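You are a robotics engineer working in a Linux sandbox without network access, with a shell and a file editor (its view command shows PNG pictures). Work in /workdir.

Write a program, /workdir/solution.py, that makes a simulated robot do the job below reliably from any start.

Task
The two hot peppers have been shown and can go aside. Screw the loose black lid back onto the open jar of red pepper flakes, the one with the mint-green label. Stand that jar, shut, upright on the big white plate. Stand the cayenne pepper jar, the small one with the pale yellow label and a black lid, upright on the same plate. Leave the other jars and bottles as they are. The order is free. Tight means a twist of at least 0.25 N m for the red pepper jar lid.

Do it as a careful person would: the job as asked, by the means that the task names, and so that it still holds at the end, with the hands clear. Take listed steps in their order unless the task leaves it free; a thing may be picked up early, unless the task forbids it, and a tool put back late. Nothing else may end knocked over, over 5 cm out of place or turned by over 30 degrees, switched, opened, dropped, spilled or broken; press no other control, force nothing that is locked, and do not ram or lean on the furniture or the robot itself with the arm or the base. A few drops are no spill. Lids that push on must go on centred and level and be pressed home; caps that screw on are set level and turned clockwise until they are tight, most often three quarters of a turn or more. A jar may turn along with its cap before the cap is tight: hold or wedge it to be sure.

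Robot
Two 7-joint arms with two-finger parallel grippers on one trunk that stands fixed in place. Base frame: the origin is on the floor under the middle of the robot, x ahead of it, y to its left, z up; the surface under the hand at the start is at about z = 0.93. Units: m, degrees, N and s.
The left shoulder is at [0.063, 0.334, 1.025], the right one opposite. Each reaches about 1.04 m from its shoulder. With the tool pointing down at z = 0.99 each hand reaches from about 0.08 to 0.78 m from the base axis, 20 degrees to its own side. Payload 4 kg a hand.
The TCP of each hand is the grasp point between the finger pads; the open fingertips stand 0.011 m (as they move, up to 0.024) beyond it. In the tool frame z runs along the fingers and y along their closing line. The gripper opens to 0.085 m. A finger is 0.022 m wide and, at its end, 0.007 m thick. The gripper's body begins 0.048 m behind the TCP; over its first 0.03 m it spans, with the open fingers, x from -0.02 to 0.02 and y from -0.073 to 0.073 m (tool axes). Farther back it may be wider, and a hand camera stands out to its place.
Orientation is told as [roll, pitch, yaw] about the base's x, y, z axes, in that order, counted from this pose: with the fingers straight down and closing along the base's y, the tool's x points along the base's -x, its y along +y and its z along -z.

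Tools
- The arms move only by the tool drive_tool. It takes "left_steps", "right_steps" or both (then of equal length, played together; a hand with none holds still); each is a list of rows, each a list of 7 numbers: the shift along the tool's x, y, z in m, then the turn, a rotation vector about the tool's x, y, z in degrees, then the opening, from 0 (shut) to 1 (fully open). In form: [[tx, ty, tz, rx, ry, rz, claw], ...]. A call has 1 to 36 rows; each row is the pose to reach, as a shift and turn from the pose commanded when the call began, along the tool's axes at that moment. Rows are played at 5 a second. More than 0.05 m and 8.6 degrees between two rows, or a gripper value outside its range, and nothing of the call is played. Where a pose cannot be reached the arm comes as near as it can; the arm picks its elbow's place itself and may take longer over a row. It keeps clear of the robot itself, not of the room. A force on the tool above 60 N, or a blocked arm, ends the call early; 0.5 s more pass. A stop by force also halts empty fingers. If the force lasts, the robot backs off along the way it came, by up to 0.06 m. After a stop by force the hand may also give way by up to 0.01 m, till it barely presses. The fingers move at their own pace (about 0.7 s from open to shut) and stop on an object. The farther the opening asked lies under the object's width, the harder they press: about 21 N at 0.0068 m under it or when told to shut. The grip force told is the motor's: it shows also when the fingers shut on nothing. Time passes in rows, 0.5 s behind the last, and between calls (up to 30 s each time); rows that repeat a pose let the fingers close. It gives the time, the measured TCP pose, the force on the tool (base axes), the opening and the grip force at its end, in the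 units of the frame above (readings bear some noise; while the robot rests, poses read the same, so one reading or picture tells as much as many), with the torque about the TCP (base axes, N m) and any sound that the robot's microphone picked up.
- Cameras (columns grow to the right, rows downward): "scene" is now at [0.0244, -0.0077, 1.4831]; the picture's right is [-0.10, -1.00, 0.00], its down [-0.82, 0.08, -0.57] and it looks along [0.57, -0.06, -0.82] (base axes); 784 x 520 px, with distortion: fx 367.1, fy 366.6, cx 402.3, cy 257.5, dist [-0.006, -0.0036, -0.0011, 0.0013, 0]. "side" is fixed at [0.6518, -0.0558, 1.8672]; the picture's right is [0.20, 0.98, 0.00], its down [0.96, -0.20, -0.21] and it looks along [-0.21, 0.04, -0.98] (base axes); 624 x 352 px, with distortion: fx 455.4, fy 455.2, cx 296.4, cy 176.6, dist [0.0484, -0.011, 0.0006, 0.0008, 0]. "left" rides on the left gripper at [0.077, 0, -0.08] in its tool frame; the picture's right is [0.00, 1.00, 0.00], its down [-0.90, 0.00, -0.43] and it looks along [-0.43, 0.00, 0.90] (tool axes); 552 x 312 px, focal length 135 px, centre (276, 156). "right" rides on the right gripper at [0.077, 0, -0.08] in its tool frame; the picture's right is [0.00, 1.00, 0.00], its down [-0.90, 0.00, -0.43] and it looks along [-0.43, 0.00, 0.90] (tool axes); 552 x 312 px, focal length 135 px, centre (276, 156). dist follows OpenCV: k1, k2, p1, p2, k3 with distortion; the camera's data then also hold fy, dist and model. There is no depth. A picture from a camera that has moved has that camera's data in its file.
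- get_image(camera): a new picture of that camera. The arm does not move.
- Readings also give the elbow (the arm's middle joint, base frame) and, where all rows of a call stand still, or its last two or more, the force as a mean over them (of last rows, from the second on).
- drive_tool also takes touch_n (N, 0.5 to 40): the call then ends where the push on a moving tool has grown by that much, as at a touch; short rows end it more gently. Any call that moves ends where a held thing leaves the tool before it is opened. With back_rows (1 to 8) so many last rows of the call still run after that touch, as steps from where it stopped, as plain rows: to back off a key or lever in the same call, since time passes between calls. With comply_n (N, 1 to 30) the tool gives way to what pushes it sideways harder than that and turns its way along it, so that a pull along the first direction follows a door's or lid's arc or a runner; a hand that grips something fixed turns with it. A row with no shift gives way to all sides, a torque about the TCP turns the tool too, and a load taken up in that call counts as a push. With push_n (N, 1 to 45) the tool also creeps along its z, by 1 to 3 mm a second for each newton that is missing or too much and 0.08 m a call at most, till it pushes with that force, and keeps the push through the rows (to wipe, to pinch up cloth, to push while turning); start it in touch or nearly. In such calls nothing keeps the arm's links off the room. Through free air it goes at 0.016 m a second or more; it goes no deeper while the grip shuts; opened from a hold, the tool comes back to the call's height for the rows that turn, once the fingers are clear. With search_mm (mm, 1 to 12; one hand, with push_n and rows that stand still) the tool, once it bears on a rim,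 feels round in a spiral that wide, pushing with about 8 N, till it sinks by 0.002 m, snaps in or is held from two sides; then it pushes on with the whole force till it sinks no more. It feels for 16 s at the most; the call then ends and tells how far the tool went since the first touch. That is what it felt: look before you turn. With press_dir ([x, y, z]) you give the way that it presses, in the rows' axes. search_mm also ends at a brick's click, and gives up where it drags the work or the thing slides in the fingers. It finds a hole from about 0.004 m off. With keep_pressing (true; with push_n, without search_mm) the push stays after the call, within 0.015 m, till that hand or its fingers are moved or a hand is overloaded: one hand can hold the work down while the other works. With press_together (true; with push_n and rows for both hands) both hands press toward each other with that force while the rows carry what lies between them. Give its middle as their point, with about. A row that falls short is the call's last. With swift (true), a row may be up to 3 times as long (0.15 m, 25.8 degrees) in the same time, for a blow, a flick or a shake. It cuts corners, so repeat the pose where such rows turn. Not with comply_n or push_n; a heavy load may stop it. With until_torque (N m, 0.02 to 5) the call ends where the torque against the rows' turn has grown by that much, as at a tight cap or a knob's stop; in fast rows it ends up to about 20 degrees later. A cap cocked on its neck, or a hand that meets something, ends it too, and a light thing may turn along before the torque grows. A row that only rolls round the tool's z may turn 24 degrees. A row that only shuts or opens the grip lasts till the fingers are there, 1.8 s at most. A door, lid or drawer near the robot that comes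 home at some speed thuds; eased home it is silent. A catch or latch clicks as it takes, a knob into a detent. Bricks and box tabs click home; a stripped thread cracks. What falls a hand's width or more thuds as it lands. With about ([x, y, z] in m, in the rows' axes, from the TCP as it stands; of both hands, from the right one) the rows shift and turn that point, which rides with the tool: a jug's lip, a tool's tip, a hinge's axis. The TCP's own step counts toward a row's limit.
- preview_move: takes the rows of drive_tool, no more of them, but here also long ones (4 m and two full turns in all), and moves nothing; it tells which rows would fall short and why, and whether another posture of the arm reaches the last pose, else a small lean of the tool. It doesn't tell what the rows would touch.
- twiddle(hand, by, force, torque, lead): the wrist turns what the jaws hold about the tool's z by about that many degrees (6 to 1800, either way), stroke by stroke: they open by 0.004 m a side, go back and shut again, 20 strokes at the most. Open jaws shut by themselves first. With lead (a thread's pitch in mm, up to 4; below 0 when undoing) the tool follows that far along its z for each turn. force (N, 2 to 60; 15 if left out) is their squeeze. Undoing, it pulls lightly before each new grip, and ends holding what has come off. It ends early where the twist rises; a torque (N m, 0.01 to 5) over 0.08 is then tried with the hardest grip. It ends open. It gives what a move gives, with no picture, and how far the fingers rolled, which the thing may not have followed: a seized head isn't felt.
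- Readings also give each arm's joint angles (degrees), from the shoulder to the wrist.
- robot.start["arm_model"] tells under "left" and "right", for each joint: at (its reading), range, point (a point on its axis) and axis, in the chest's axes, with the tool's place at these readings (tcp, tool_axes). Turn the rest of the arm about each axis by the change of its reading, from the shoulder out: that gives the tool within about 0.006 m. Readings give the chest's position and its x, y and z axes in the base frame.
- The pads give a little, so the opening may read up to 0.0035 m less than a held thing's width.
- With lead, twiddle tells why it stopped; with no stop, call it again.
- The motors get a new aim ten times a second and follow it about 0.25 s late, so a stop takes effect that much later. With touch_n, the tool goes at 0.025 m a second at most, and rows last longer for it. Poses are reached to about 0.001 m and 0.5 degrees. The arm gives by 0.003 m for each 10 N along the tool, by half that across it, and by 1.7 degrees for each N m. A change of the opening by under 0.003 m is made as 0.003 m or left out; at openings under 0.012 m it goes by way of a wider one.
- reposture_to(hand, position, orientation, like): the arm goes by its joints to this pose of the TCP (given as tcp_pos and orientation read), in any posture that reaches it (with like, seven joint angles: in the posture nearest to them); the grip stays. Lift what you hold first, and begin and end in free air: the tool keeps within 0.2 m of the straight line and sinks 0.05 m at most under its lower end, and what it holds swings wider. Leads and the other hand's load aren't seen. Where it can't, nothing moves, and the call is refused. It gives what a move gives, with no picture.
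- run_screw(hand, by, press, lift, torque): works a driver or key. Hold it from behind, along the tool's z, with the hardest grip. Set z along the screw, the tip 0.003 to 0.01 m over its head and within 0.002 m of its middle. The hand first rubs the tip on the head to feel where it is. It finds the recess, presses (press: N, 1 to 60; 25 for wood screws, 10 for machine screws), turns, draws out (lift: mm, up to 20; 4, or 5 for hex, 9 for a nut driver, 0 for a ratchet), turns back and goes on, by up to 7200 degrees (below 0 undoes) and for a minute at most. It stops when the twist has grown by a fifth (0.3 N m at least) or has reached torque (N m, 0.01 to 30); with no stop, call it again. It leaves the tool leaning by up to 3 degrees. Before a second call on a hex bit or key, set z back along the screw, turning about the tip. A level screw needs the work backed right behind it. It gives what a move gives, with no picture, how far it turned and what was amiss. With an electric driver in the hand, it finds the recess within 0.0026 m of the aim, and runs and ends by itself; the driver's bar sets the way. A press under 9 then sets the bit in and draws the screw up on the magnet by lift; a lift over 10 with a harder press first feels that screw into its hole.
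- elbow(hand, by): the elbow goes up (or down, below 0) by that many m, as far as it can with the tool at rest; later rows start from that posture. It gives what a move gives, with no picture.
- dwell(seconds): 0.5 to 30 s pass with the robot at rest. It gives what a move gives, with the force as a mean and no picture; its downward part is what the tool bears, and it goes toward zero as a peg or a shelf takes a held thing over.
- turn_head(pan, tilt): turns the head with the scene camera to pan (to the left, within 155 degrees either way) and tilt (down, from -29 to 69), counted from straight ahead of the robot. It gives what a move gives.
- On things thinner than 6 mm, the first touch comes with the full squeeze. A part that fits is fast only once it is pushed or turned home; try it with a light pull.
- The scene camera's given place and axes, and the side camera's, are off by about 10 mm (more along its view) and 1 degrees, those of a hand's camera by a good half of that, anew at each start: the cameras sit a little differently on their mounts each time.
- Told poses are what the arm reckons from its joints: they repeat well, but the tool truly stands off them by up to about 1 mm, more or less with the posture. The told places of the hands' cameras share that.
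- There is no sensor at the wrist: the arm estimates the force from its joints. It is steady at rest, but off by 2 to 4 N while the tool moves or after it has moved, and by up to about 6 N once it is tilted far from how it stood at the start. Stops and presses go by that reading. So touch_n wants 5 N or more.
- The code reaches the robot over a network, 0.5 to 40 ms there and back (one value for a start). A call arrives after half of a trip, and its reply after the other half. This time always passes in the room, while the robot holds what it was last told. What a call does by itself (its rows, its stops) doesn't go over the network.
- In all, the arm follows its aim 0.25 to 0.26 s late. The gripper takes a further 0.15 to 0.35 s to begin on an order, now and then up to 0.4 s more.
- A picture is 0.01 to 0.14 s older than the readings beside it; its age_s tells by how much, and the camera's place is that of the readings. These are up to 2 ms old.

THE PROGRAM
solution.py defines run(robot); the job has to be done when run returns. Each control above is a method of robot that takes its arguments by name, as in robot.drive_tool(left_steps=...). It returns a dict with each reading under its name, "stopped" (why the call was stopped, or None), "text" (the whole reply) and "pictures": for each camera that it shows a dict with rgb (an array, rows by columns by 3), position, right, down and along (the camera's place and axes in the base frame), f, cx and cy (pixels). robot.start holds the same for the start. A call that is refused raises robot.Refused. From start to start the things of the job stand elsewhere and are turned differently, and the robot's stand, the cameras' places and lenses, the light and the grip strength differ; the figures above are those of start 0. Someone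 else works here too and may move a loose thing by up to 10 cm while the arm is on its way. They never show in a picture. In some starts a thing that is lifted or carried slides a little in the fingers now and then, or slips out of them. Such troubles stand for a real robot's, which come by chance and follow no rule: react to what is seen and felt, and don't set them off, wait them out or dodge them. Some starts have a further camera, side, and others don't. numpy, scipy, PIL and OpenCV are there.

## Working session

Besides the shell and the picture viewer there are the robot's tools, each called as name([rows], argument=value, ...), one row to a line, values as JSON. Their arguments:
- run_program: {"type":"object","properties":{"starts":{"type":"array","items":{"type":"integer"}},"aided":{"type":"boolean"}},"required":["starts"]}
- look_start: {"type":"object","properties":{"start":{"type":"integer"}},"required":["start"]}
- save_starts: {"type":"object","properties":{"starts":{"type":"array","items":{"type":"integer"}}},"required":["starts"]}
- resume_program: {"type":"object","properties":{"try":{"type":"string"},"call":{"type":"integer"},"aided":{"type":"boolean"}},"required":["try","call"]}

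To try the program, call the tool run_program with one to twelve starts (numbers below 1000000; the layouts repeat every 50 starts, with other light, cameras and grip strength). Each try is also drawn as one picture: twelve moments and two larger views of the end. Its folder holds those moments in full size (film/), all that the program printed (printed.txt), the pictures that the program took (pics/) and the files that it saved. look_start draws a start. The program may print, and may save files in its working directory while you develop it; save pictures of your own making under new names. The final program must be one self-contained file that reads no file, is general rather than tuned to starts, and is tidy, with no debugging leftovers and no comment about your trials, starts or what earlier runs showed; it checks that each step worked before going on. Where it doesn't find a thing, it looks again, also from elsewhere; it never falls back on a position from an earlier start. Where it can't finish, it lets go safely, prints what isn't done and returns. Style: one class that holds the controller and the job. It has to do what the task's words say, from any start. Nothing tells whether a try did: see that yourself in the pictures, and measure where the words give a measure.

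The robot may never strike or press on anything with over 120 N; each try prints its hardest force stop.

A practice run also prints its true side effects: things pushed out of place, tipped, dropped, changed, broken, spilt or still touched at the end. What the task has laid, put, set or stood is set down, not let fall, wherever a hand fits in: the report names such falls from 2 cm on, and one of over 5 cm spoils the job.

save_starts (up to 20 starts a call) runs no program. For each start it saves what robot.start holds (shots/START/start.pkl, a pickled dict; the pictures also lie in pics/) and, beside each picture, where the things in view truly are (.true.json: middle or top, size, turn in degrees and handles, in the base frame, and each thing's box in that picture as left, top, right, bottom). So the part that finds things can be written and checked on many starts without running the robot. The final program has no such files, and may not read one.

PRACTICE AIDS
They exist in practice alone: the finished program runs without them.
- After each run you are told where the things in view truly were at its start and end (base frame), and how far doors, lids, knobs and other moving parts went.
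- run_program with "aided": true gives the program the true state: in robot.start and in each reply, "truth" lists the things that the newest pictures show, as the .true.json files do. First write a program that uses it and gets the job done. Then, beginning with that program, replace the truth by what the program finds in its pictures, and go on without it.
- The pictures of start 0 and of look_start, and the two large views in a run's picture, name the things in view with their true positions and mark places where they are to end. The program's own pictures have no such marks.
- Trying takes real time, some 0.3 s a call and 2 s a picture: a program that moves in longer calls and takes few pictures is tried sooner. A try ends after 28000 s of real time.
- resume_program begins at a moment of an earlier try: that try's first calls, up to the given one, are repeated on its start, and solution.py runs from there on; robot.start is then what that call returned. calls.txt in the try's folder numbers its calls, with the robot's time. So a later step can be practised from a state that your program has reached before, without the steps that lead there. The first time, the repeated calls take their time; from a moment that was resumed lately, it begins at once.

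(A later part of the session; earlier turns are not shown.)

```bash
cd /workdir && cat src/c_find.py src/d_plan.py
```

```text
# ---------------------------------------------------------------- finding things

# What shows of a thing: colour, radius, lower and upper end, and whether its end face has that colour.
MINT_LABEL = ("mint", JAR_RADIUS, *LABEL, False)
YELLOW_LABEL = ("yellow", JAR_RADIUS, *LABEL, False)
LID_ON_JAR = ("black", LID_RADIUS, SHUT_HEIGHT - LID_HEIGHT, SHUT_HEIGHT, True)
LOOSE_LID = ("black", LID_RADIUS, 0.0, LID_HEIGHT, True)
PLATE_RIM = ("white", PLATE_RADIUS, PLATE_HEIGHT - 0.001, PLATE_HEIGHT, True)


def make_thing(name, looks, radius, height, fit):
    """A round thing; `foot` is the middle of its underside and `axis` leads from there to its top.
    It counts as seen from that fit on."""
    return SimpleNamespace(name=name, looks=looks, radius=radius, height=height, fit=fit, foot=None, axis=UP)


def mark_colours(view, white):
    """Rate each pixel for the colours looked for; `white` is the counter's colour in this view."""
    def ramp(values, none, full):
        return np.clip((values - none) / (full - none), 0, 1)

    colours = cv2.GaussianBlur(view.rgb, (0, 0), 0.6) / np.float32(white)
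    warm, yellow = tints(colours)
    light = colours.mean(2)
    view.colours = {
        "mint": ramp(warm, -0.03, -0.14) * ramp(warm, -0.36, -0.28) * ramp(np.abs(yellow), 0.15, 0.09)
        * ramp(light, 0.3, 0.55),
        "yellow": ramp(yellow, 0.04, 0.14) * ramp(yellow, 0.33, 0.25) * ramp(np.abs(warm - 0.01), 0.18, 0.1)
        * ramp(light, 0.4, 0.65),
        "black": ramp(light, 0.95, 0.45) * ramp(np.hypot(warm + 0.03, yellow + 0.02), 0.16, 0.08),
        "white": ramp(light, 0.9, 1.25) * ramp(np.hypot(warm + 0.04, yellow + 0.01), 0.16, 0.1)}


def outline_fit(view, look, feet, axes, blur):
    """For each place, how much better the look's colour holds inside its outline than outside,
    and how much this view has to say about it."""
    colour, radius, low, high, faced = look
    toward = view.place - feet - axes * (low + high) / 2
    along = (toward * axes).sum(1, keepdims=True)
    front = unit(toward - along * axes)
    edge = np.arccos(np.minimum(1, radius / ((toward * front).sum(1, keepdims=True) + 1e-9)))
    far, near = np.where(along > 0, low, high), np.where(along > 0, high, low)
    arc, side = np.linspace(0, 1, 10, endpoint=False), np.linspace(0, 1, 5, endpoint=False)
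    back = 2 * np.pi - 2 * edge if faced else -2 * edge
    angles = np.c_[edge * (2 * arc - 1), edge + 0 * side, edge + back * arc, -edge + 0 * side][..., None]
    heights = np.c_[far + 0 * arc, far + (near - far) * side, near + 0 * arc, near + (far - near) * side]
    corners = project(view, feet[:, None] + heights[..., None] * axes[:, None] + radius * (
        np.cos(angles) * front[:, None] + np.sin(angles) * np.cross(axes, front)[:, None]))
    sides = np.roll(corners, -1, 1) - corners
    lengths, middles = np.linalg.norm(sides, axis=-1), corners + sides / 2
    area = (middles[..., 0] * sides[..., 1]).sum(1)
    outward = unit(sides)[..., ::-1] * (1, -1) * np.sign(area)[:, None, None]
    around = lengths.sum(1) + 1e-6
    thickness = np.abs(area) / around
    offset = np.maximum(1.3, blur * view.focal[0] / np.linalg.norm(toward, axis=1))
    core, inside, outside = (middles + outward * shift[:, None, None] for shift in (-thickness, -offset, offset))
    shown = lengths * (read(view.clear, inside) > 0.99) * (read(view.clear, outside) > 0.99)
    rating = view.colours[colour]
    contrast = 0.7 * read(rating, inside) + 0.3 * read(rating, core) - read(rating, outside)
    fit = (contrast * shown).sum(1) / np.maximum(shown.sum(1), 0.6 * around)
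    return fit, np.clip(thickness / 2 - 0.6, 0, 2) * shown.sum(1) / around


def fit_thing(views, looks, feet, axes, blur):
    """How well the thing fits at each place: its looks' fit, for which the better views count more."""
    axes = np.broadcast_to(axes, feet.shape)
    total = 0
    for look, share in zip(looks, (1.0, 0.6)):
        fits, says = np.array([outline_fit(view, look, feet, axes, blur) for view in views]).swapaxes(0, 1)
        says = says * (np.clip(fits, 0, 1) ** 2 + 0.02)
        total = total + share * (fits * says).sum(0) / (says.sum(0) + 0.005 * len(views))
    return total / (1.0, 1.6)[len(looks) - 1]


def refine(views, looks, foot, axis, reach=0.006):
    """The best place near a given one at the same height, and its fit."""
    while True:
        steps = np.linspace(-reach, reach, 7)
        feet = foot + combine(steps, steps, [0])
        fits = fit_thing(views, looks, feet, axis, max(0.002, reach / 3))
        foot = feet[fits.argmax()]
        reach /= 3
        if reach < 0.0005:
            return foot, fits.max()


def refine_lying(views, looks, foot, axis):
    """The best place and direction of a lying jar near given ones, and their fit."""
    middle, heading = foot + axis * np.mean(LABEL), np.degrees(np.arctan2(axis[1], axis[0]))
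    axes = level(heading + np.arange(-12, 13, 3))
    found = [refine(views, looks, middle - axis * np.mean(LABEL), axis) for axis in axes]
    best = np.argmax([fit for _, fit in found])
    return found[best][0], axes[best], found[best][1]


def likely_cells(views, look, allowed, count):
    """Those of the allowed cells over which the views show a patch of the look's colour."""
    colour, radius, low, high, _ = look
    points = grid(CELL) + UP * min(0.04, (low + high) / 2)
    amount, seen = 0, len(views) / 8
    for view in views:
        pixels = project(view, points)
        clear = read(view.clear, pixels)
        amount, seen = amount + read(view.colours[colour], pixels) * clear, seen + clear
    near, wide = (ndimage.gaussian_filter(amount / seen, k * radius / CELL) for k in (0.4, 1.4))
    return grid(CELL)[allowed][np.argsort((wide - near)[allowed])[:count]].astype(float)


def upright(thing):
    return thing.axis[2] > 0.7


def apart(one, other):
    """Level distance between places."""
    return np.linalg.norm(one[..., :2] - other[..., :2], axis=-1)


def thing_points(thing):
    """Points on a thing's surface."""
    first = unit(np.cross(thing.axis, (0.6, 0.8, 0.01)))
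    ring = level(np.arange(0, 360, 30))[:, :2] @ np.array([first, np.cross(thing.axis, first)])
    heights = np.linspace(0, thing.height, int(thing.height / 0.02) + 2)
    return thing.foot + (heights[:, None, None] * thing.axis + thing.radius * ring).reshape(-1, 3)


def distance_map(thing):
    """How far each cell lies from the thing's outline on the counter; below zero under it."""
    offsets = (grid(CELL) - thing.foot)[..., :2]
    if upright(thing):
        return np.linalg.norm(offsets, axis=-1) - thing.radius
    along = offsets @ unit(thing.axis[:2])
    across = np.abs(offsets @ unit(np.cross(thing.axis, UP)[:2]))
    return np.maximum(across - thing.radius, np.abs(along - thing.height / 2) - thing.height / 2)


# ---------------------------------------------------------------- paths and grips

FAST, SLOW, CAREFUL = 0.04, 0.016, 0.01     # the way made in one row
SNUG, ROOMY = 0.005, 0.02                   # the room kept beside things
LIFT = 0.007                                # how high a thing is carried over what lies under it
OPENING = 0.064
HEADINGS = np.arange(-165, 166, 15)
JAR_GRIPS = {75: 0.055, 60: 0.06, 45: 0.07, 25: 0.078, 0: 0.079}    # the grip's height at each tilt
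LID_GRIP = 0.024                            # the TCP over the edge of a lid that is gripped from above
LID_SEATED = 0.093                          # the height of that edge on the jar, before the first turn
FLIP_TILTS = (55, -35)
STROKE = 40                                 # the turning hand keeps this near the holding hand's heading
TWIST_ASKED, TWIST_ENOUGH = 0.55, 0.36      # N m


def rows_along(path, step):
    """Poses for the rows that play a path: at most `step` apart, and lingering at its bends."""
    moves = np.diff(path[:, :3], axis=0)
    turned = Rotation.from_matrix(tool_axes(path))
    turns = np.degrees((turned[:-1].inv() * turned[1:]).magnitude())
    lengths = np.linalg.norm(moves, axis=1)
    along = (unit(moves[:-1]) * unit(moves[1:])).sum(1)
    bends = np.minimum(1 - along, 1) * 1.5 * (np.minimum(lengths[:-1], lengths[1:]) > 0.002)
    efforts = np.maximum(lengths / step, turns / min(7, 350 * step))
    times = np.cumsum(np.c_[np.r_[0, bends], efforts].ravel())
    ticks = np.linspace(0, times[-1], int(times[-1]) + 2)[1:]
    return np.stack([np.interp(ticks, times, column) for column in np.repeat(path, 2, 0)[1:-1].T], 1)


def between(starts, ends, count):
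    """Straight paths of that many poses from the starts to the ends."""
    starts, ends = np.atleast_2d(starts)[:, None], np.atleast_2d(ends)[:, None]
    return starts + (ends - starts) * np.linspace(0, 1, count)[:, None]


def shifted(pose, shift):
    return pose + np.r_[shift, 0, 0, 0]


def widen(heights, margin):
    """The z that keeps this margin from everything on a map of heights."""
    heights = cv2.dilate(heights, disc(margin / CELL))
    return COUNTER + heights + min(margin, 0.015) * (heights > 0)


def lowest(poses, body, ceiling):
    """The lowest z of the TCP at which the body's points stay above a map, for each pose."""
    flat = poses.reshape(-1, 6)
    result = []
    for part in np.array_split(flat, len(flat) // 1500 + 1):
        points = body.astype(np.float32) @ tool_axes(part).astype(np.float32).transpose(0, 2, 1)
        points[..., :2] += part[:, None, :2].astype(np.float32)
        result.append((lookup(ceiling, points) - points[..., 2]).max(1))
    return np.concatenate(result).reshape(poses.shape[:-1])


def stamp_arm(heights, pose, pivots):
    """A map of heights with an arm added to it."""
    hand = hand_points(OPENING) @ tool_axes(pose).T + pose[:3]
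    for points, reach in ((hand, 0.01), (link_points(pivots) + 0.05 * UP, 0.06)):
        cells = np.floor((points[:, :2] - CORNER) / CELL).astype(int)
        inside = ((cells >= 0) & (cells < heights.shape)).all(1)
        layer = np.zeros_like(heights)
        np.maximum.at(layer, tuple(cells[inside].T), points[inside, 2] - COUNTER)
        heights = np.maximum(heights, cv2.dilate(layer, disc(reach / CELL)))
    return heights


def hop(paths, needed):
    """Paths that rise from their first pose, keep above the needed z and sink to their last."""
    needed = ndimage.maximum_filter1d(needed, 3, axis=1)
    raised = paths.copy()
    raised[..., 2] = np.minimum(np.maximum.accumulate(needed, 1), np.maximum.accumulate(needed[:, ::-1], 1)[:, ::-1])
    return np.concatenate([paths[:, :1], raised, paths[:, -1:]], 1)


def strain(arm, joints, pivots, shortfall, ceiling):
    """A cost for postures: infinite where the arm falls short or its links come near the map."""
    spare = np.degrees(np.minimum(joints - arm.limits[:, 0], arm.limits[:, 1] - joints))
    spare[..., 3] = np.minimum(spare[..., 3], np.degrees(joints[..., 3]) / 2.5)
    links = link_points(pivots)
    room = (links[..., 2] - 0.045 - lookup(ceiling, links))[..., 2:].min(-1)
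    cost = 0.02 * np.maximum(0, 14 - spare.min(-1)) + 5 * np.maximum(0, 0.04 - room)
    return np.where((shortfall < 0.003) & (spare.min(-1) > 2) & (room > 0), cost, np.inf)


def lid_grip(tilt):
    """From the middle of a lying lid's underside to the TCP: how far back and how far up."""
    sin, cos = np.sin(np.radians(abs(tilt))), np.cos(np.radians(tilt))
    tip = tip_reach(2 * LID_RADIUS)
    return np.sign(tilt) * max(0, tip * sin - 0.011 * cos), tip * cos + 0.011 * sin + LID_GRIP - tip


def lid_pose(foot, heading, tilt):
    back, up = lid_grip(tilt)
    return np.r_[foot - back * level(heading) + up * UP, heading, tilt, 0]


def grips_on(thing):
    """The poses in which a thing can be gripped, and a cost for each."""
    if thing.name == "lid":
        choices = combine(HEADINGS, (0, 30, 50))
        return np.array([lid_pose(thing.foot, *choice) for choice in choices]), choices[:, 1] / 200
    if not upright(thing):
        heading = np.degrees(np.arctan2(thing.axis[1], thing.axis[0]))
        choices = combine((heading, heading - 360 * np.sign(heading)), (-15, -30, -45))
        point = thing.foot + 0.06 * thing.axis + 0.004 * UP
        return np.array([np.r_[point, choice, 0] for choice in choices]), -choices[:, 1] / 200
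    choices = combine(HEADINGS, JAR_GRIPS, (0, 0.006))
    poses = [np.r_[thing.foot + (JAR_GRIPS[tilt] + higher) * UP, heading, tilt, 0] for heading, tilt, higher in choices]
    return np.array(poses), (1 - choices[:, 1] / 75) ** 2 + 10 * choices[:, 2]


def hold_of(thing, tcp, axes):
    """The thing as it sits between the fingers, in the tool frame."""
    return SimpleNamespace(**{**vars(thing), "foot": (thing.foot - tcp) @ axes * (1, 0, 1),
                              "axis": unit(thing.axis @ axes * (1, 0, 1))})


def setting_down(hold, spots, headings):
    """The poses that stand a held thing upright on the spots, for all spots and headings."""
    tilt = np.degrees(np.arctan2(hold.axis[0], -hold.axis[2]))
    poses = np.array([np.r_[spot, heading, tilt, 0] for spot in spots for heading in headings])
    poses[:, :3] -= tool_axes(poses) @ hold.foot
    return poses
```

```bash
cd /workdir && sed -n 1,420p src/e_job.py
```

```text
# ---------------------------------------------------------------- the controller

class PepperJob:
    """The robot's controller and the job that it does. A step that fails raises RuntimeError."""

    def __init__(self, robot):
        self.robot = robot
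        self.reading = robot.start
        chest = np.array(self.reading["chest position"])
        self.arms = {hand: make_arm(robot.start["arm_model"][hand], chest) for hand in HANDS}
        self.opening = dict.fromkeys(HANDS, FULL_OPENING)
        self.held = {}                  # for each hand, the thing in it and how that sits there
        self.mounts = {camera: np.zeros(6) for camera in HANDS + ("scene",)}
        self.balance = {}               # the counter's hue in each camera
        self.counter = self.clutter = None
        self.plate = make_thing("plate", [PLATE_RIM], PLATE_RADIUS, PLATE_HEIGHT, 0.3)
        self.pepper = make_thing("red pepper jar", [MINT_LABEL], JAR_RADIUS, SHUT_HEIGHT, 0.33)
        self.cayenne = make_thing("cayenne jar", [YELLOW_LABEL, LID_ON_JAR], JAR_RADIUS, SHUT_HEIGHT, 0.35)
        self.lid = make_thing("lid", [LOOSE_LID], LID_RADIUS, LID_HEIGHT, 0.58)
        self.lid_up = True              # None after a fall, till the lid has been felt
        self.lid_on = self.tight = False

    # ------------------------------------------------------------ readings and moves

    def frame(self, hand):
        """The measured TCP and tool axes."""
        turned = Rotation.from_euler("xyz", self.reading[hand + "_orientation"], degrees=True)
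        return np.array(self.reading[hand + "_tcp_pos"]), turned.as_matrix() @ FINGERS_DOWN

    def pose(self, hand):
        tcp, axes = self.frame(hand)
        angles = np.arctan2([axes[0, 1], axes[2, 0]], [-axes[1, 1], -axes[2, 2]])
        return np.r_[tcp, np.degrees(angles), 0]

    def joints(self, hand):
        return np.radians(self.reading[hand + "_joint angles"])

    def pivots(self, hand):
        return forward(self.arms[hand], self.joints(hand)[None])[2][0]

    def width(self, hand):
        return self.reading[hand + "_width"]

    def steps(self, hand, poses):
        """The robot's rows for these poses, counted from the measured pose."""
        tcp, axes = self.frame(hand)
        turns = Rotation.from_matrix(axes.T @ tool_axes(poses)).as_rotvec(degrees=True)
        claw = np.full(len(poses), self.opening[hand] / FULL_OPENING)
        return {hand + "_steps": np.c_[(poses[:, :3] - tcp) @ axes, turns, claw].tolist()}

    def drive(self, rows, **options):
        """Play equally many poses for one or both hands; tell whether all were reached."""
        for first in range(0, max(map(len, rows.values())), 24):
            steps = {}
            for hand, poses in rows.items():
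                steps.update(self.steps(hand, poses[first:first + 24]))
            self.reading = self.robot.drive_tool(**steps, **options)
            if self.reading["stopped"] or "out of reach" in self.reading["text"]:
                return False
        return True

    def drive_both(self, paths):
        """Take both hands along their paths at once."""
        rows = {hand: rows_along(np.array(path), FAST) for hand, path in paths.items()}
        count = max(map(len, rows.values()))
        return self.drive({hand: np.pad(poses, ((0, count - len(poses)), (0, 0)), "edge")
                           for hand, poses in rows.items()})

    def slide(self, hand, poses, step=SLOW, **options):
        """Go from the present pose through these; tell whether the last was reached."""
        return self.drive({hand: rows_along(np.vstack([self.pose(hand), poses]), step)}, **options)

    def move(self, hand, poses, step=SLOW):
        if not self.slide(hand, poses, step):
            raise RuntimeError(f"the {hand} hand did not get where it was sent")

    def settle(self, hand, pose):
        """Make up for what the arm has fallen short of a pose."""
        for _ in range(2):
            if np.linalg.norm(self.pose(hand)[:3] - pose[:3]) > 0.0006:
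                self.move(hand, pose)

    def set_opening(self, hand, width):
        if self.opening[hand] != width:
            self.opening[hand] = width
            self.reading = self.robot.drive_tool(**{hand + "_steps": [[0] * 6 + [width / FULL_OPENING]] * 2})

    def lower(self, hand, pose, beyond):
        """Sink straight down to a pose and that far beyond it; tell whether something bore the hand."""
        for height, step in ((0.005, 0.005), (-beyond, 0.0015)):
            if self.pose(hand)[2] > pose[2] + height + 0.001:
                if not self.slide(hand, shifted(pose, height * UP), step, touch_n=6):
                    return True
        return False

    # ------------------------------------------------------------ looking

    def view(self, camera, picture=None):
        """A new picture as a view, with the robot's parts that may hide something in it."""
        covers = []
        cube = combine(*[(-0.045, 0.045)] * 3)
        for hand in HANDS:
            (tcp, axes), pivots = self.frame(hand), self.pivots(hand)
            parts = [part.reshape(-1, 3) @ axes.T + tcp for part in hand_parts(self.width(hand))]
            links = [np.r_[pivots[a] + cube, pivots[b] + cube] for a, b in ((1, 3), (3, 5), (5, 6))]
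            covers += parts[:7] if hand == camera else parts + links
        picture = picture or self.robot.get_image(camera=camera)["pictures"][camera]
        return make_view(camera, picture, self.mounts[camera], covers)

    def look(self, *cameras):
        """New views from calibrated cameras, their colours rated."""
        views = [self.view(camera) for camera in cameras]
        bare = grid(CELL)[self.counter & (self.heights() == 0)]
        for view in views:
            mask_robot(view, 2)
            pixels = project(view, bare)
            light = read(view.rgb, pixels).mean(1)[read(view.clear, pixels) > 0.99]
            mark_colours(view, self.balance[view.camera] * np.median(light if len(light) > 200 else view.rgb))
        return views

    def lookout(self, hand, x, y, roll=0):
        """A pose above all things on the counter, in line with the shoulder."""
        out = np.array([x, y]) - self.arms[hand].pivots[1, :2]
        heading = np.degrees(np.arctan2(out[1], out[0]))
        tilt = np.interp(np.linalg.norm(out), (0.3, 0.6, 0.83), (12, 30, 55))
        return np.array([x, y, COUNTER + TALLEST + 0.075, heading, tilt, roll * SIDE[hand]])

    def rest(self, hand):
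        return self.lookout(hand, 0.38, 0.53 * SIDE[hand])

    def unfold(self):
        """Lift the hands from their starting pose straight up over all things; give the poses there."""
        paths = {}
        for hand in HANDS:
            tcp, roll = self.frame(hand)[0], 180 * SIDE[hand]
            paths[hand] = [np.r_[tcp[:2], z, 0, 0, roll] for z in (tcp[2], max(tcp[2], COUNTER + TALLEST + 0.025))]
            paths[hand].append(self.lookout(hand, *tcp[:2], 130) - (0, 0, 0.015, 0, 0, 0))
        self.drive_both(paths)
        return {hand: path[-1] for hand, path in paths.items()}

    def sweep(self, poses):
        """Views from all over the counter. The hands go side by side from these poses to their rests."""
        views = []
        for row, (x, roll) in enumerate(((0.3, 125), (0.5, 50), (0.82, 0), (0.66, 0), (0.36, 0))):
            for y in (0.09, 0.27, 0.45)[::-1 if row % 2 else 1]:
                stops = {"left": self.lookout("left", x, y, roll), "right": self.lookout("right", x, y - 0.54, roll)}
                self.drive_both({hand: [poses[hand], stops[hand]] for hand in HANDS})
                poses = stops
                views += [self.view(hand) for hand in HANDS]
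        self.drive_both({hand: [poses[hand], self.rest(hand)] for hand in HANDS})
        return views + [self.view("scene")]

    def survey(self, views):
        """Map the counter and find the things of the job; the first survey calibrates the cameras."""
        if self.clutter is None and not calibrate(views, self.mounts):
            raise RuntimeError("the counter was not made out")
        for view in views:
            mask_robot(view, 3)
        bares, whites = bare_counter(views)
        for view, white in zip(views, whites):
            mark_colours(view, white)
        for camera in self.mounts:
            hues = [white / white.mean() for view, white in zip(views, whites) if view.camera == camera]
            self.balance[camera] = np.median(hues, 0)
        self.counter, heights = carve(views, bares)
        for thing in self.loose_things():
            if not self.locate(thing, views, self.counter):
                thing.foot = None
        if self.lid.foot is None and self.pepper.foot is not None and not self.lid_on:
            self.lid_on = fit_thing(views, [LID_ON_JAR], self.pepper.foot[None], self.pepper.axis, 0.003)[0] > 0.5
        for thing in self.placed_things():
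            heights[distance_map(thing) < (0.03 if thing is self.plate else 0.012)] = 0
        heights *= cv2.dilate(cv2.morphologyEx(np.uint8(heights > 0), cv2.MORPH_OPEN, disc(2)), disc(1.5))
        self.clutter = heights if self.clutter is None else np.minimum(heights, self.clutter)
        dbg('survey', self.reading['time'], {c: np.r_[m[:3] * 1000, np.degrees(m[3:])].round(1).tolist() for c, m in self.mounts.items()})  #dbg

    def locate(self, thing, views, allowed):
        """Search these cells for a thing, and note where it stands or lies; tell whether it was found."""
        feet = likely_cells(views, thing.looks[0], allowed, 1200)
        if thing is not self.plate:
            feet[:, 2] = self.ground(feet)
        fits = fit_thing(views, thing.looks, feet, UP, 0.004)
        (foot, fit), axis = refine(views, thing.looks, feet[fits.argmax()], UP), UP
        if thing.height == SHUT_HEIGHT and fit < thing.fit + 0.12:
            axes = np.tile(level(np.arange(0, 360, 15)), (200, 1))
            feet = np.repeat(feet[:200], 24, 0)[:len(axes)] + JAR_RADIUS * UP - np.mean(LABEL) * axes
            best = fit_thing(views, thing.looks, feet, axes, 0.005).argmax()
            lying = refine_lying(views, thing.looks, feet[best], axes[best])
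            if lying[2] > fit:
                foot, axis, fit = lying
        dbg('  locate', thing.name, foot, axis, round(fit, 2))  #dbg
        if fit > thing.fit:
            thing.foot, thing.axis = foot, axis
        return fit > thing.fit

    def confirm(self, thing, views, closely=False):
        """Tell whether the views show a thing where it was or within a hand's breadth of there.
        Its place is kept unless it has been moved, or is seen closely."""
        foot, fit = refine(views, thing.looks, thing.foot, thing.axis, 0.009)
        dbg('  confirm', thing.name, [v.camera for v in views], foot, round(fit, 2))  #dbg
        if fit > thing.fit + 0.1 or fit > thing.fit and apart(foot, thing.foot) < 0.006:
            if closely or apart(foot, thing.foot) > 0.008:
                thing.foot = foot
            return True
        return self.locate(thing, views, self.counter & (apart(grid(CELL), thing.foot) < 0.15))

    def anything_moved(self, views):
        """Check the places of the plate and the jars that are not in a hand."""
        moved = False
        for thing in self.placed_things():
            if thing is not self.lid and all(thing is not held for held, _ in self.held.values()):
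                before = thing.foot
                moved |= self.confirm(thing, views) and apart(thing.foot, before) > 0.012
        return moved

    # ------------------------------------------------------------ the map

    def loose_things(self):
        return [self.plate, self.pepper, self.cayenne] + ([] if self.lid_on else [self.lid])

    def placed_things(self):
        return [thing for thing in self.loose_things() if thing.foot is not None]

    def plate_heights(self, places):
        if self.plate.foot is None:
            return np.zeros(places.shape[:-1])
        radii = (PLATE_WELL, PLATE_WELL + 0.02, PLATE_RADIUS - 0.01, PLATE_RADIUS)
        return np.interp(apart(places, self.plate.foot), radii, (PLATE_FLOOR, 0.017, PLATE_HEIGHT, PLATE_HEIGHT), right=0)

    def ground(self, places):
        return COUNTER + self.plate_heights(places)

    def heights(self, without=None, hand=None):
        """Heights over the counter of all but one thing; for a hand, also of the other arm."""
        heights = np.maximum(self.clutter, self.plate_heights(grid(CELL))).astype(np.float32)
        for thing in self.placed_things():
            if thing is not without and thing is not self.plate:
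                top = thing.foot[2] - COUNTER + (thing.height if upright(thing) else thing.radius)
                heights = np.maximum(heights, np.float32(top) * (distance_map(thing) < 0.001))
        return stamp_arm(heights, self.pose(OTHER[hand]), self.pivots(OTHER[hand])) if hand else heights

    def free_spots(self, thing, room):
        """Spots on the counter with that much room round them, and a cost for each, the best first."""
        open_space = ndimage.distance_transform_edt(self.heights(thing) == 0) * CELL
        inland = ndimage.distance_transform_edt(np.pad(self.counter, 1))[1:-1, 1:-1] * CELL
        costs = (2 * apart(grid(CELL), thing.foot) + 4 * np.maximum(0, room + 0.04 - open_space)
                 + 4 * np.maximum(0, 0.16 - inland))[::5, ::5]
        usable = ((open_space > room) & (inland > 0.06))[::5, ::5]
        order = np.argsort(costs[usable])
        return grid(CELL)[::5, ::5][usable][order].astype(float), costs[usable][order]

    def plate_spots(self, jar):
        """Spots for a jar in the plate's well. The first jar leaves the nearer side to the second."""
        other = self.cayenne if jar is self.pepper else self.pepper
        spots = self.plate.foot + PLATE_FLOOR * UP + 0.039 * level(np.arange(0, 360, 30))
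        if other.foot is None:
            return spots, np.zeros(len(spots))
        if apart(other.foot, self.plate.foot) < PLATE_RADIUS:
            spots = np.r_[spots, [self.plate.foot + PLATE_FLOOR * UP]]
        room = apart(spots, other.foot)
        usable = room > min(0.07, room.max() - 0.003)
        return spots[usable], 4 * (room.max() - room[usable])

    def served(self, jar):
        return (jar.foot is not None and self.plate.foot is not None and upright(jar)
                and apart(jar.foot, self.plate.foot) < PLATE_WELL - 0.012)

    # ------------------------------------------------------------ planning

    def weigh(self, hand, poses, heights, start=None):
        """A cost for holding the open hand in each pose, infinite where it cannot be, and the joints there."""
        pose, joints = start or (self.pose(hand), self.joints(hand))
        costs, postures = np.zeros(len(poses)), np.zeros((len(poses), 7))
        near = np.linalg.norm(poses[:, :3] - 0.31 * tool_axes(poses)[..., 2] - self.arms[hand].pivots[1], axis=1) < 0.74
        costs[~near] = np.inf
        for margin, price in ((SNUG, np.inf), (0.01, 0.3), (ROOMY, 0.15)):
            free = np.flatnonzero(np.isfinite(costs))
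            if not len(free):
                return costs, postures
            costs[free[lowest(poses[free], hand_points(OPENING), widen(heights, margin)) > poses[free, 2]]] += price
        paths = np.pad(between(pose, poses[free], 12), ((0, 0), (0, 2), (0, 0)), "edge")
        postures[free], pivots, shortfall = (part[:, -1] for part in follow(self.arms[hand], joints, paths))
        costs[free] += strain(self.arms[hand], postures[free], pivots, shortfall, widen(heights, 0.045))
        return costs, postures

    def routes(self, hand, goal, heights, hold=None, start=None, limit=np.inf):
        """Paths to a goal with their costs, the best first. They go straight or by one turning point.
        An empty hand keeps above the jars; a held thing is kept as low as can be."""
        pose, joints = start or (self.pose(hand), self.joints(hand))
        spills = hold is not None and hold.name == self.pepper.name and not self.lid_on
        if hold is None:
            body, dear = hand_points(self.opening[hand], 0.025), 0
            ceiling = np.maximum(widen(heights, ROOMY), COUNTER + SHUT_HEIGHT + 0.015)
        else:
            body, dear = np.r_[hand_points(2 * hold.radius, 0.022), thing_points(hold)], 120 if spills else 25
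            ceiling = widen(heights, SNUG) + LIFT
        inland = cv2.erode(np.uint8(self.counter), disc(10))
        middle = (pose + goal) / 2
        offsets = np.linspace(-0.24, 0.24, 9)
        turns = np.unique(np.round((goal[3] - middle[3]) * np.array([-1, 0, 1]) / 10)) * 10
        tilts = (0, 25) if hold is None or hold.name == self.lid.name else (0,)
        found = []
        for detours in (np.zeros((1, 6)), combine(offsets, offsets, [0], turns, tilts, [0])):
            paths = np.concatenate([between(pose, middle + detours, 20), between(middle + detours, goal, 20)[:, 1:]], 1)
            needed = lowest(paths, body, ceiling)
            paths = hop(paths, np.maximum(needed, paths[..., 2]) if hold is None else needed)
            moves = np.diff(paths, axis=1)
            lengths = np.linalg.norm(moves[..., :3], axis=-1) + 0.002 * np.linalg.norm(moves[..., 3:], axis=-1)
            rates = 1 + dear * np.maximum(0, paths[:, 1:, 2] - min(pose[2], goal[2]) - LIFT)
            if hold is not None:
                rates += 4 * (1 - lookup(inland, paths[:, 1:]))
                rates += 3 * (lowest(paths[:, 1:], body, widen(heights, 0.015)) > paths[:, 1:, 2] + 0.004)
            costs = (lengths * rates).sum(1)
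            order = np.argsort(costs)
            order = order[costs[order] < limit]
            for batch in np.array_split(order[:240], 4):
                if len(batch):
                    dense = np.concatenate([between(paths[batch, 0], paths[batch, 1], 5), paths[batch, 2:-2],
                                            between(paths[batch, -2], paths[batch, -1], 5)], 1)
                    strains = strain(self.arms[hand], *follow(self.arms[hand], joints, dense), widen(heights, 0.045))
                    totals = costs[batch] + strains[:, 1:].max(1) / 2
                    found += [(total, paths[k]) for total, k in zip(totals, batch) if np.isfinite(total)]
                    if np.isfinite(totals).any():
                        break
            if found and found[0][0] < 1.25 * np.linalg.norm((goal - pose) * (1, 1, 1, 0.002, 0.002, 0)) + 0.25:
                break
        return sorted(found, key=lambda route: route[0])

    def best_delivery(self, hand, hold, spots, prices, heights, start=None, limit=np.inf):
        """The cost and the paths of the best way to stand a held thing on one of the spots."""
        pose = start[0] if start else self.pose(hand)
        headings = np.r_[pose[3], HEADINGS]
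        goals = setting_down(hold, spots, headings)
        costs = self.weigh(hand, goals, heights, start)[0] + np.repeat(prices, len(headings))
        guesses = costs + apart(goals, pose) + 0.002 * np.abs(goals[:, 3] - pose[3])
        best = limit, []
        for k in np.argsort(guesses)[:3]:
            if guesses[k] < best[0] - 0.15:
                routes = self.routes(hand, goals[k], heights, hold, start, best[0] - costs[k])
                if routes and costs[k] + routes[0][0] < best[0]:
                    best = costs[k] + routes[0][0], [path for _, path in routes]
        return best

    def best_grip(self, thing, spots, prices, limit):
        """The hand and grip that bring a thing to one of the spots at the least cost, or None."""
        grips, prices_of_grips = grips_on(thing)
        choices = []
        for hand in HANDS:
            heights = self.heights(thing, hand)
            costs, postures = self.weigh(hand, grips, heights)
            choices += [(cost, hand, grip, joints, heights)
                        for cost, grip, joints in zip(costs + prices_of_grips, grips, postures) if np.isfinite(cost)]
        best, tried = None, []
        nearest = (prices + apart(spots, thing.foot)).min()
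        for cost, hand, grip, joints, heights in sorted(choices, key=lambda choice: choice[0]):
            if cost + nearest > limit - 0.3 or len(tried) >= (8 if best else 30):
                break
            if any(hand == other and abs(grip[3] - pose[3]) < 20 and grip[4] == pose[4] for other, pose in tried):
                continue
            tried.append((hand, grip))
            hold = hold_of(thing, grip[:3], tool_axes(grip))
            rest, paths = self.best_delivery(hand, hold, spots, prices, heights, (grip, joints), limit - cost)
            if paths and self.view_pose(hand, grip) is not None:
                best, limit = (hand, grip), cost + rest
                dbg('  option', hand, grip, round(cost, 2), round(rest, 2), 'to', paths[0][-1], 'rise', round(paths[0][:, 2].max() - grip[2], 3))  #dbg
        return best

    def view_pose(self, hand, grip):
        """A pose back from a grip, above the jars, from which the camera sees what is to be gripped."""
        heights = self.heights(hand=hand)
        backs = np.array([0.14, 0.11, 0.08, 0.05, 0.02])
        poses = np.array([shifted(grip, -back * tool_axes(grip)[:, 2]) for back in backs])
        ceiling = np.maximum(widen(heights, ROOMY), COUNTER + SHUT_HEIGHT + 0.015)
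        poses[:, 2] = np.maximum(poses[:, 2], lowest(poses, hand_points(OPENING), ceiling) + 0.003)
        costs = self.weigh(hand, poses, heights)[0] + 3 * (poses[:, 2] - backs)
        return poses[costs.argmin()] if np.isfinite(costs.min()) else None

    def best_capping(self, foot):
        """How best to cap the jar where it stands at `foot`: the cost, the holding hand and its grip."""
        heights = self.heights(self.pepper)
        holds = np.array([np.r_[foot + (JAR_GRIPS[75] + higher) * UP, heading, 75, 0]
                          for higher in (0, 0.005) for heading in HEADINGS])
        turns = np.array([np.r_[foot + (LID_SEATED + LID_GRIP + higher) * UP, heading, 0, 0]
                          for higher in (-0.004, 0.03) for heading in HEADINGS])
        best = np.inf, None, None
        for hand, turner in OTHER.items():
            turning, postures = self.weigh(turner, turns, heights)
            turning = ndimage.maximum_filter1d(turning.reshape(2, -1).max(0), 7, mode="constant", cval=np.inf)
            if not np.isfinite(turning.min()):
                continue
            holding, joints = self.weigh(hand, holds, heights)
            own = forward(self.arms[hand], joints)[2]
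            other = link_points(forward(self.arms[turner], np.tile(postures[:len(HEADINGS)], (2, 1)))[2])
            room = np.linalg.norm(link_points(own)[:, :, None] - other[:, None], axis=-1).min((1, 2))
            costs = holding + np.tile(turning, 2) + 10 * (holds[:, 2] - holds[0, 2]) + 5 * np.maximum(0, 0.24 - room)
            for k in np.argsort(costs)[:8]:
                if costs[k] < best[0] and room[k] > 0.15:
                    cost = costs[k]
                    if not self.lid_on:
                        crowded = stamp_arm(self.heights(self.lid), holds[k], own[k])
                        cost += min(1, self.best_lid_grip(turner, self.lid.foot, crowded, holds[k, 3])[0])
                    if cost < best[0]:
                        best = cost, hand, holds[k]
        return best

    def best_lid_grip(self, hand, foot, heights, heading):
        """The cost and pose of the best grip from above on a lid at `foot`, turned about that way."""
        grips = np.array([lid_pose(foot, way, 0) for way in HEADINGS])
        costs = self.weigh(hand, grips, heights)[0] + 0.002 * np.abs(HEADINGS - heading)
        return costs.min(), grips[costs.argmin()]

    def best_flip(self, foot):
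        """The cost, hand and heading for turning over a lid that lies at `foot`."""
        tilts = np.linspace(*FLIP_TILTS, 5)
        poses = np.array([lid_pose(foot, heading, tilt) for heading in HEADINGS for tilt in tilts])
        costs = np.array([self.weigh(hand, poses, self.heights(self.lid, hand))[0].reshape(-1, len(tilts)).max(1)
                          for hand in HANDS])
        hand, way = np.unravel_index(costs.argmin(), costs.shape)
```

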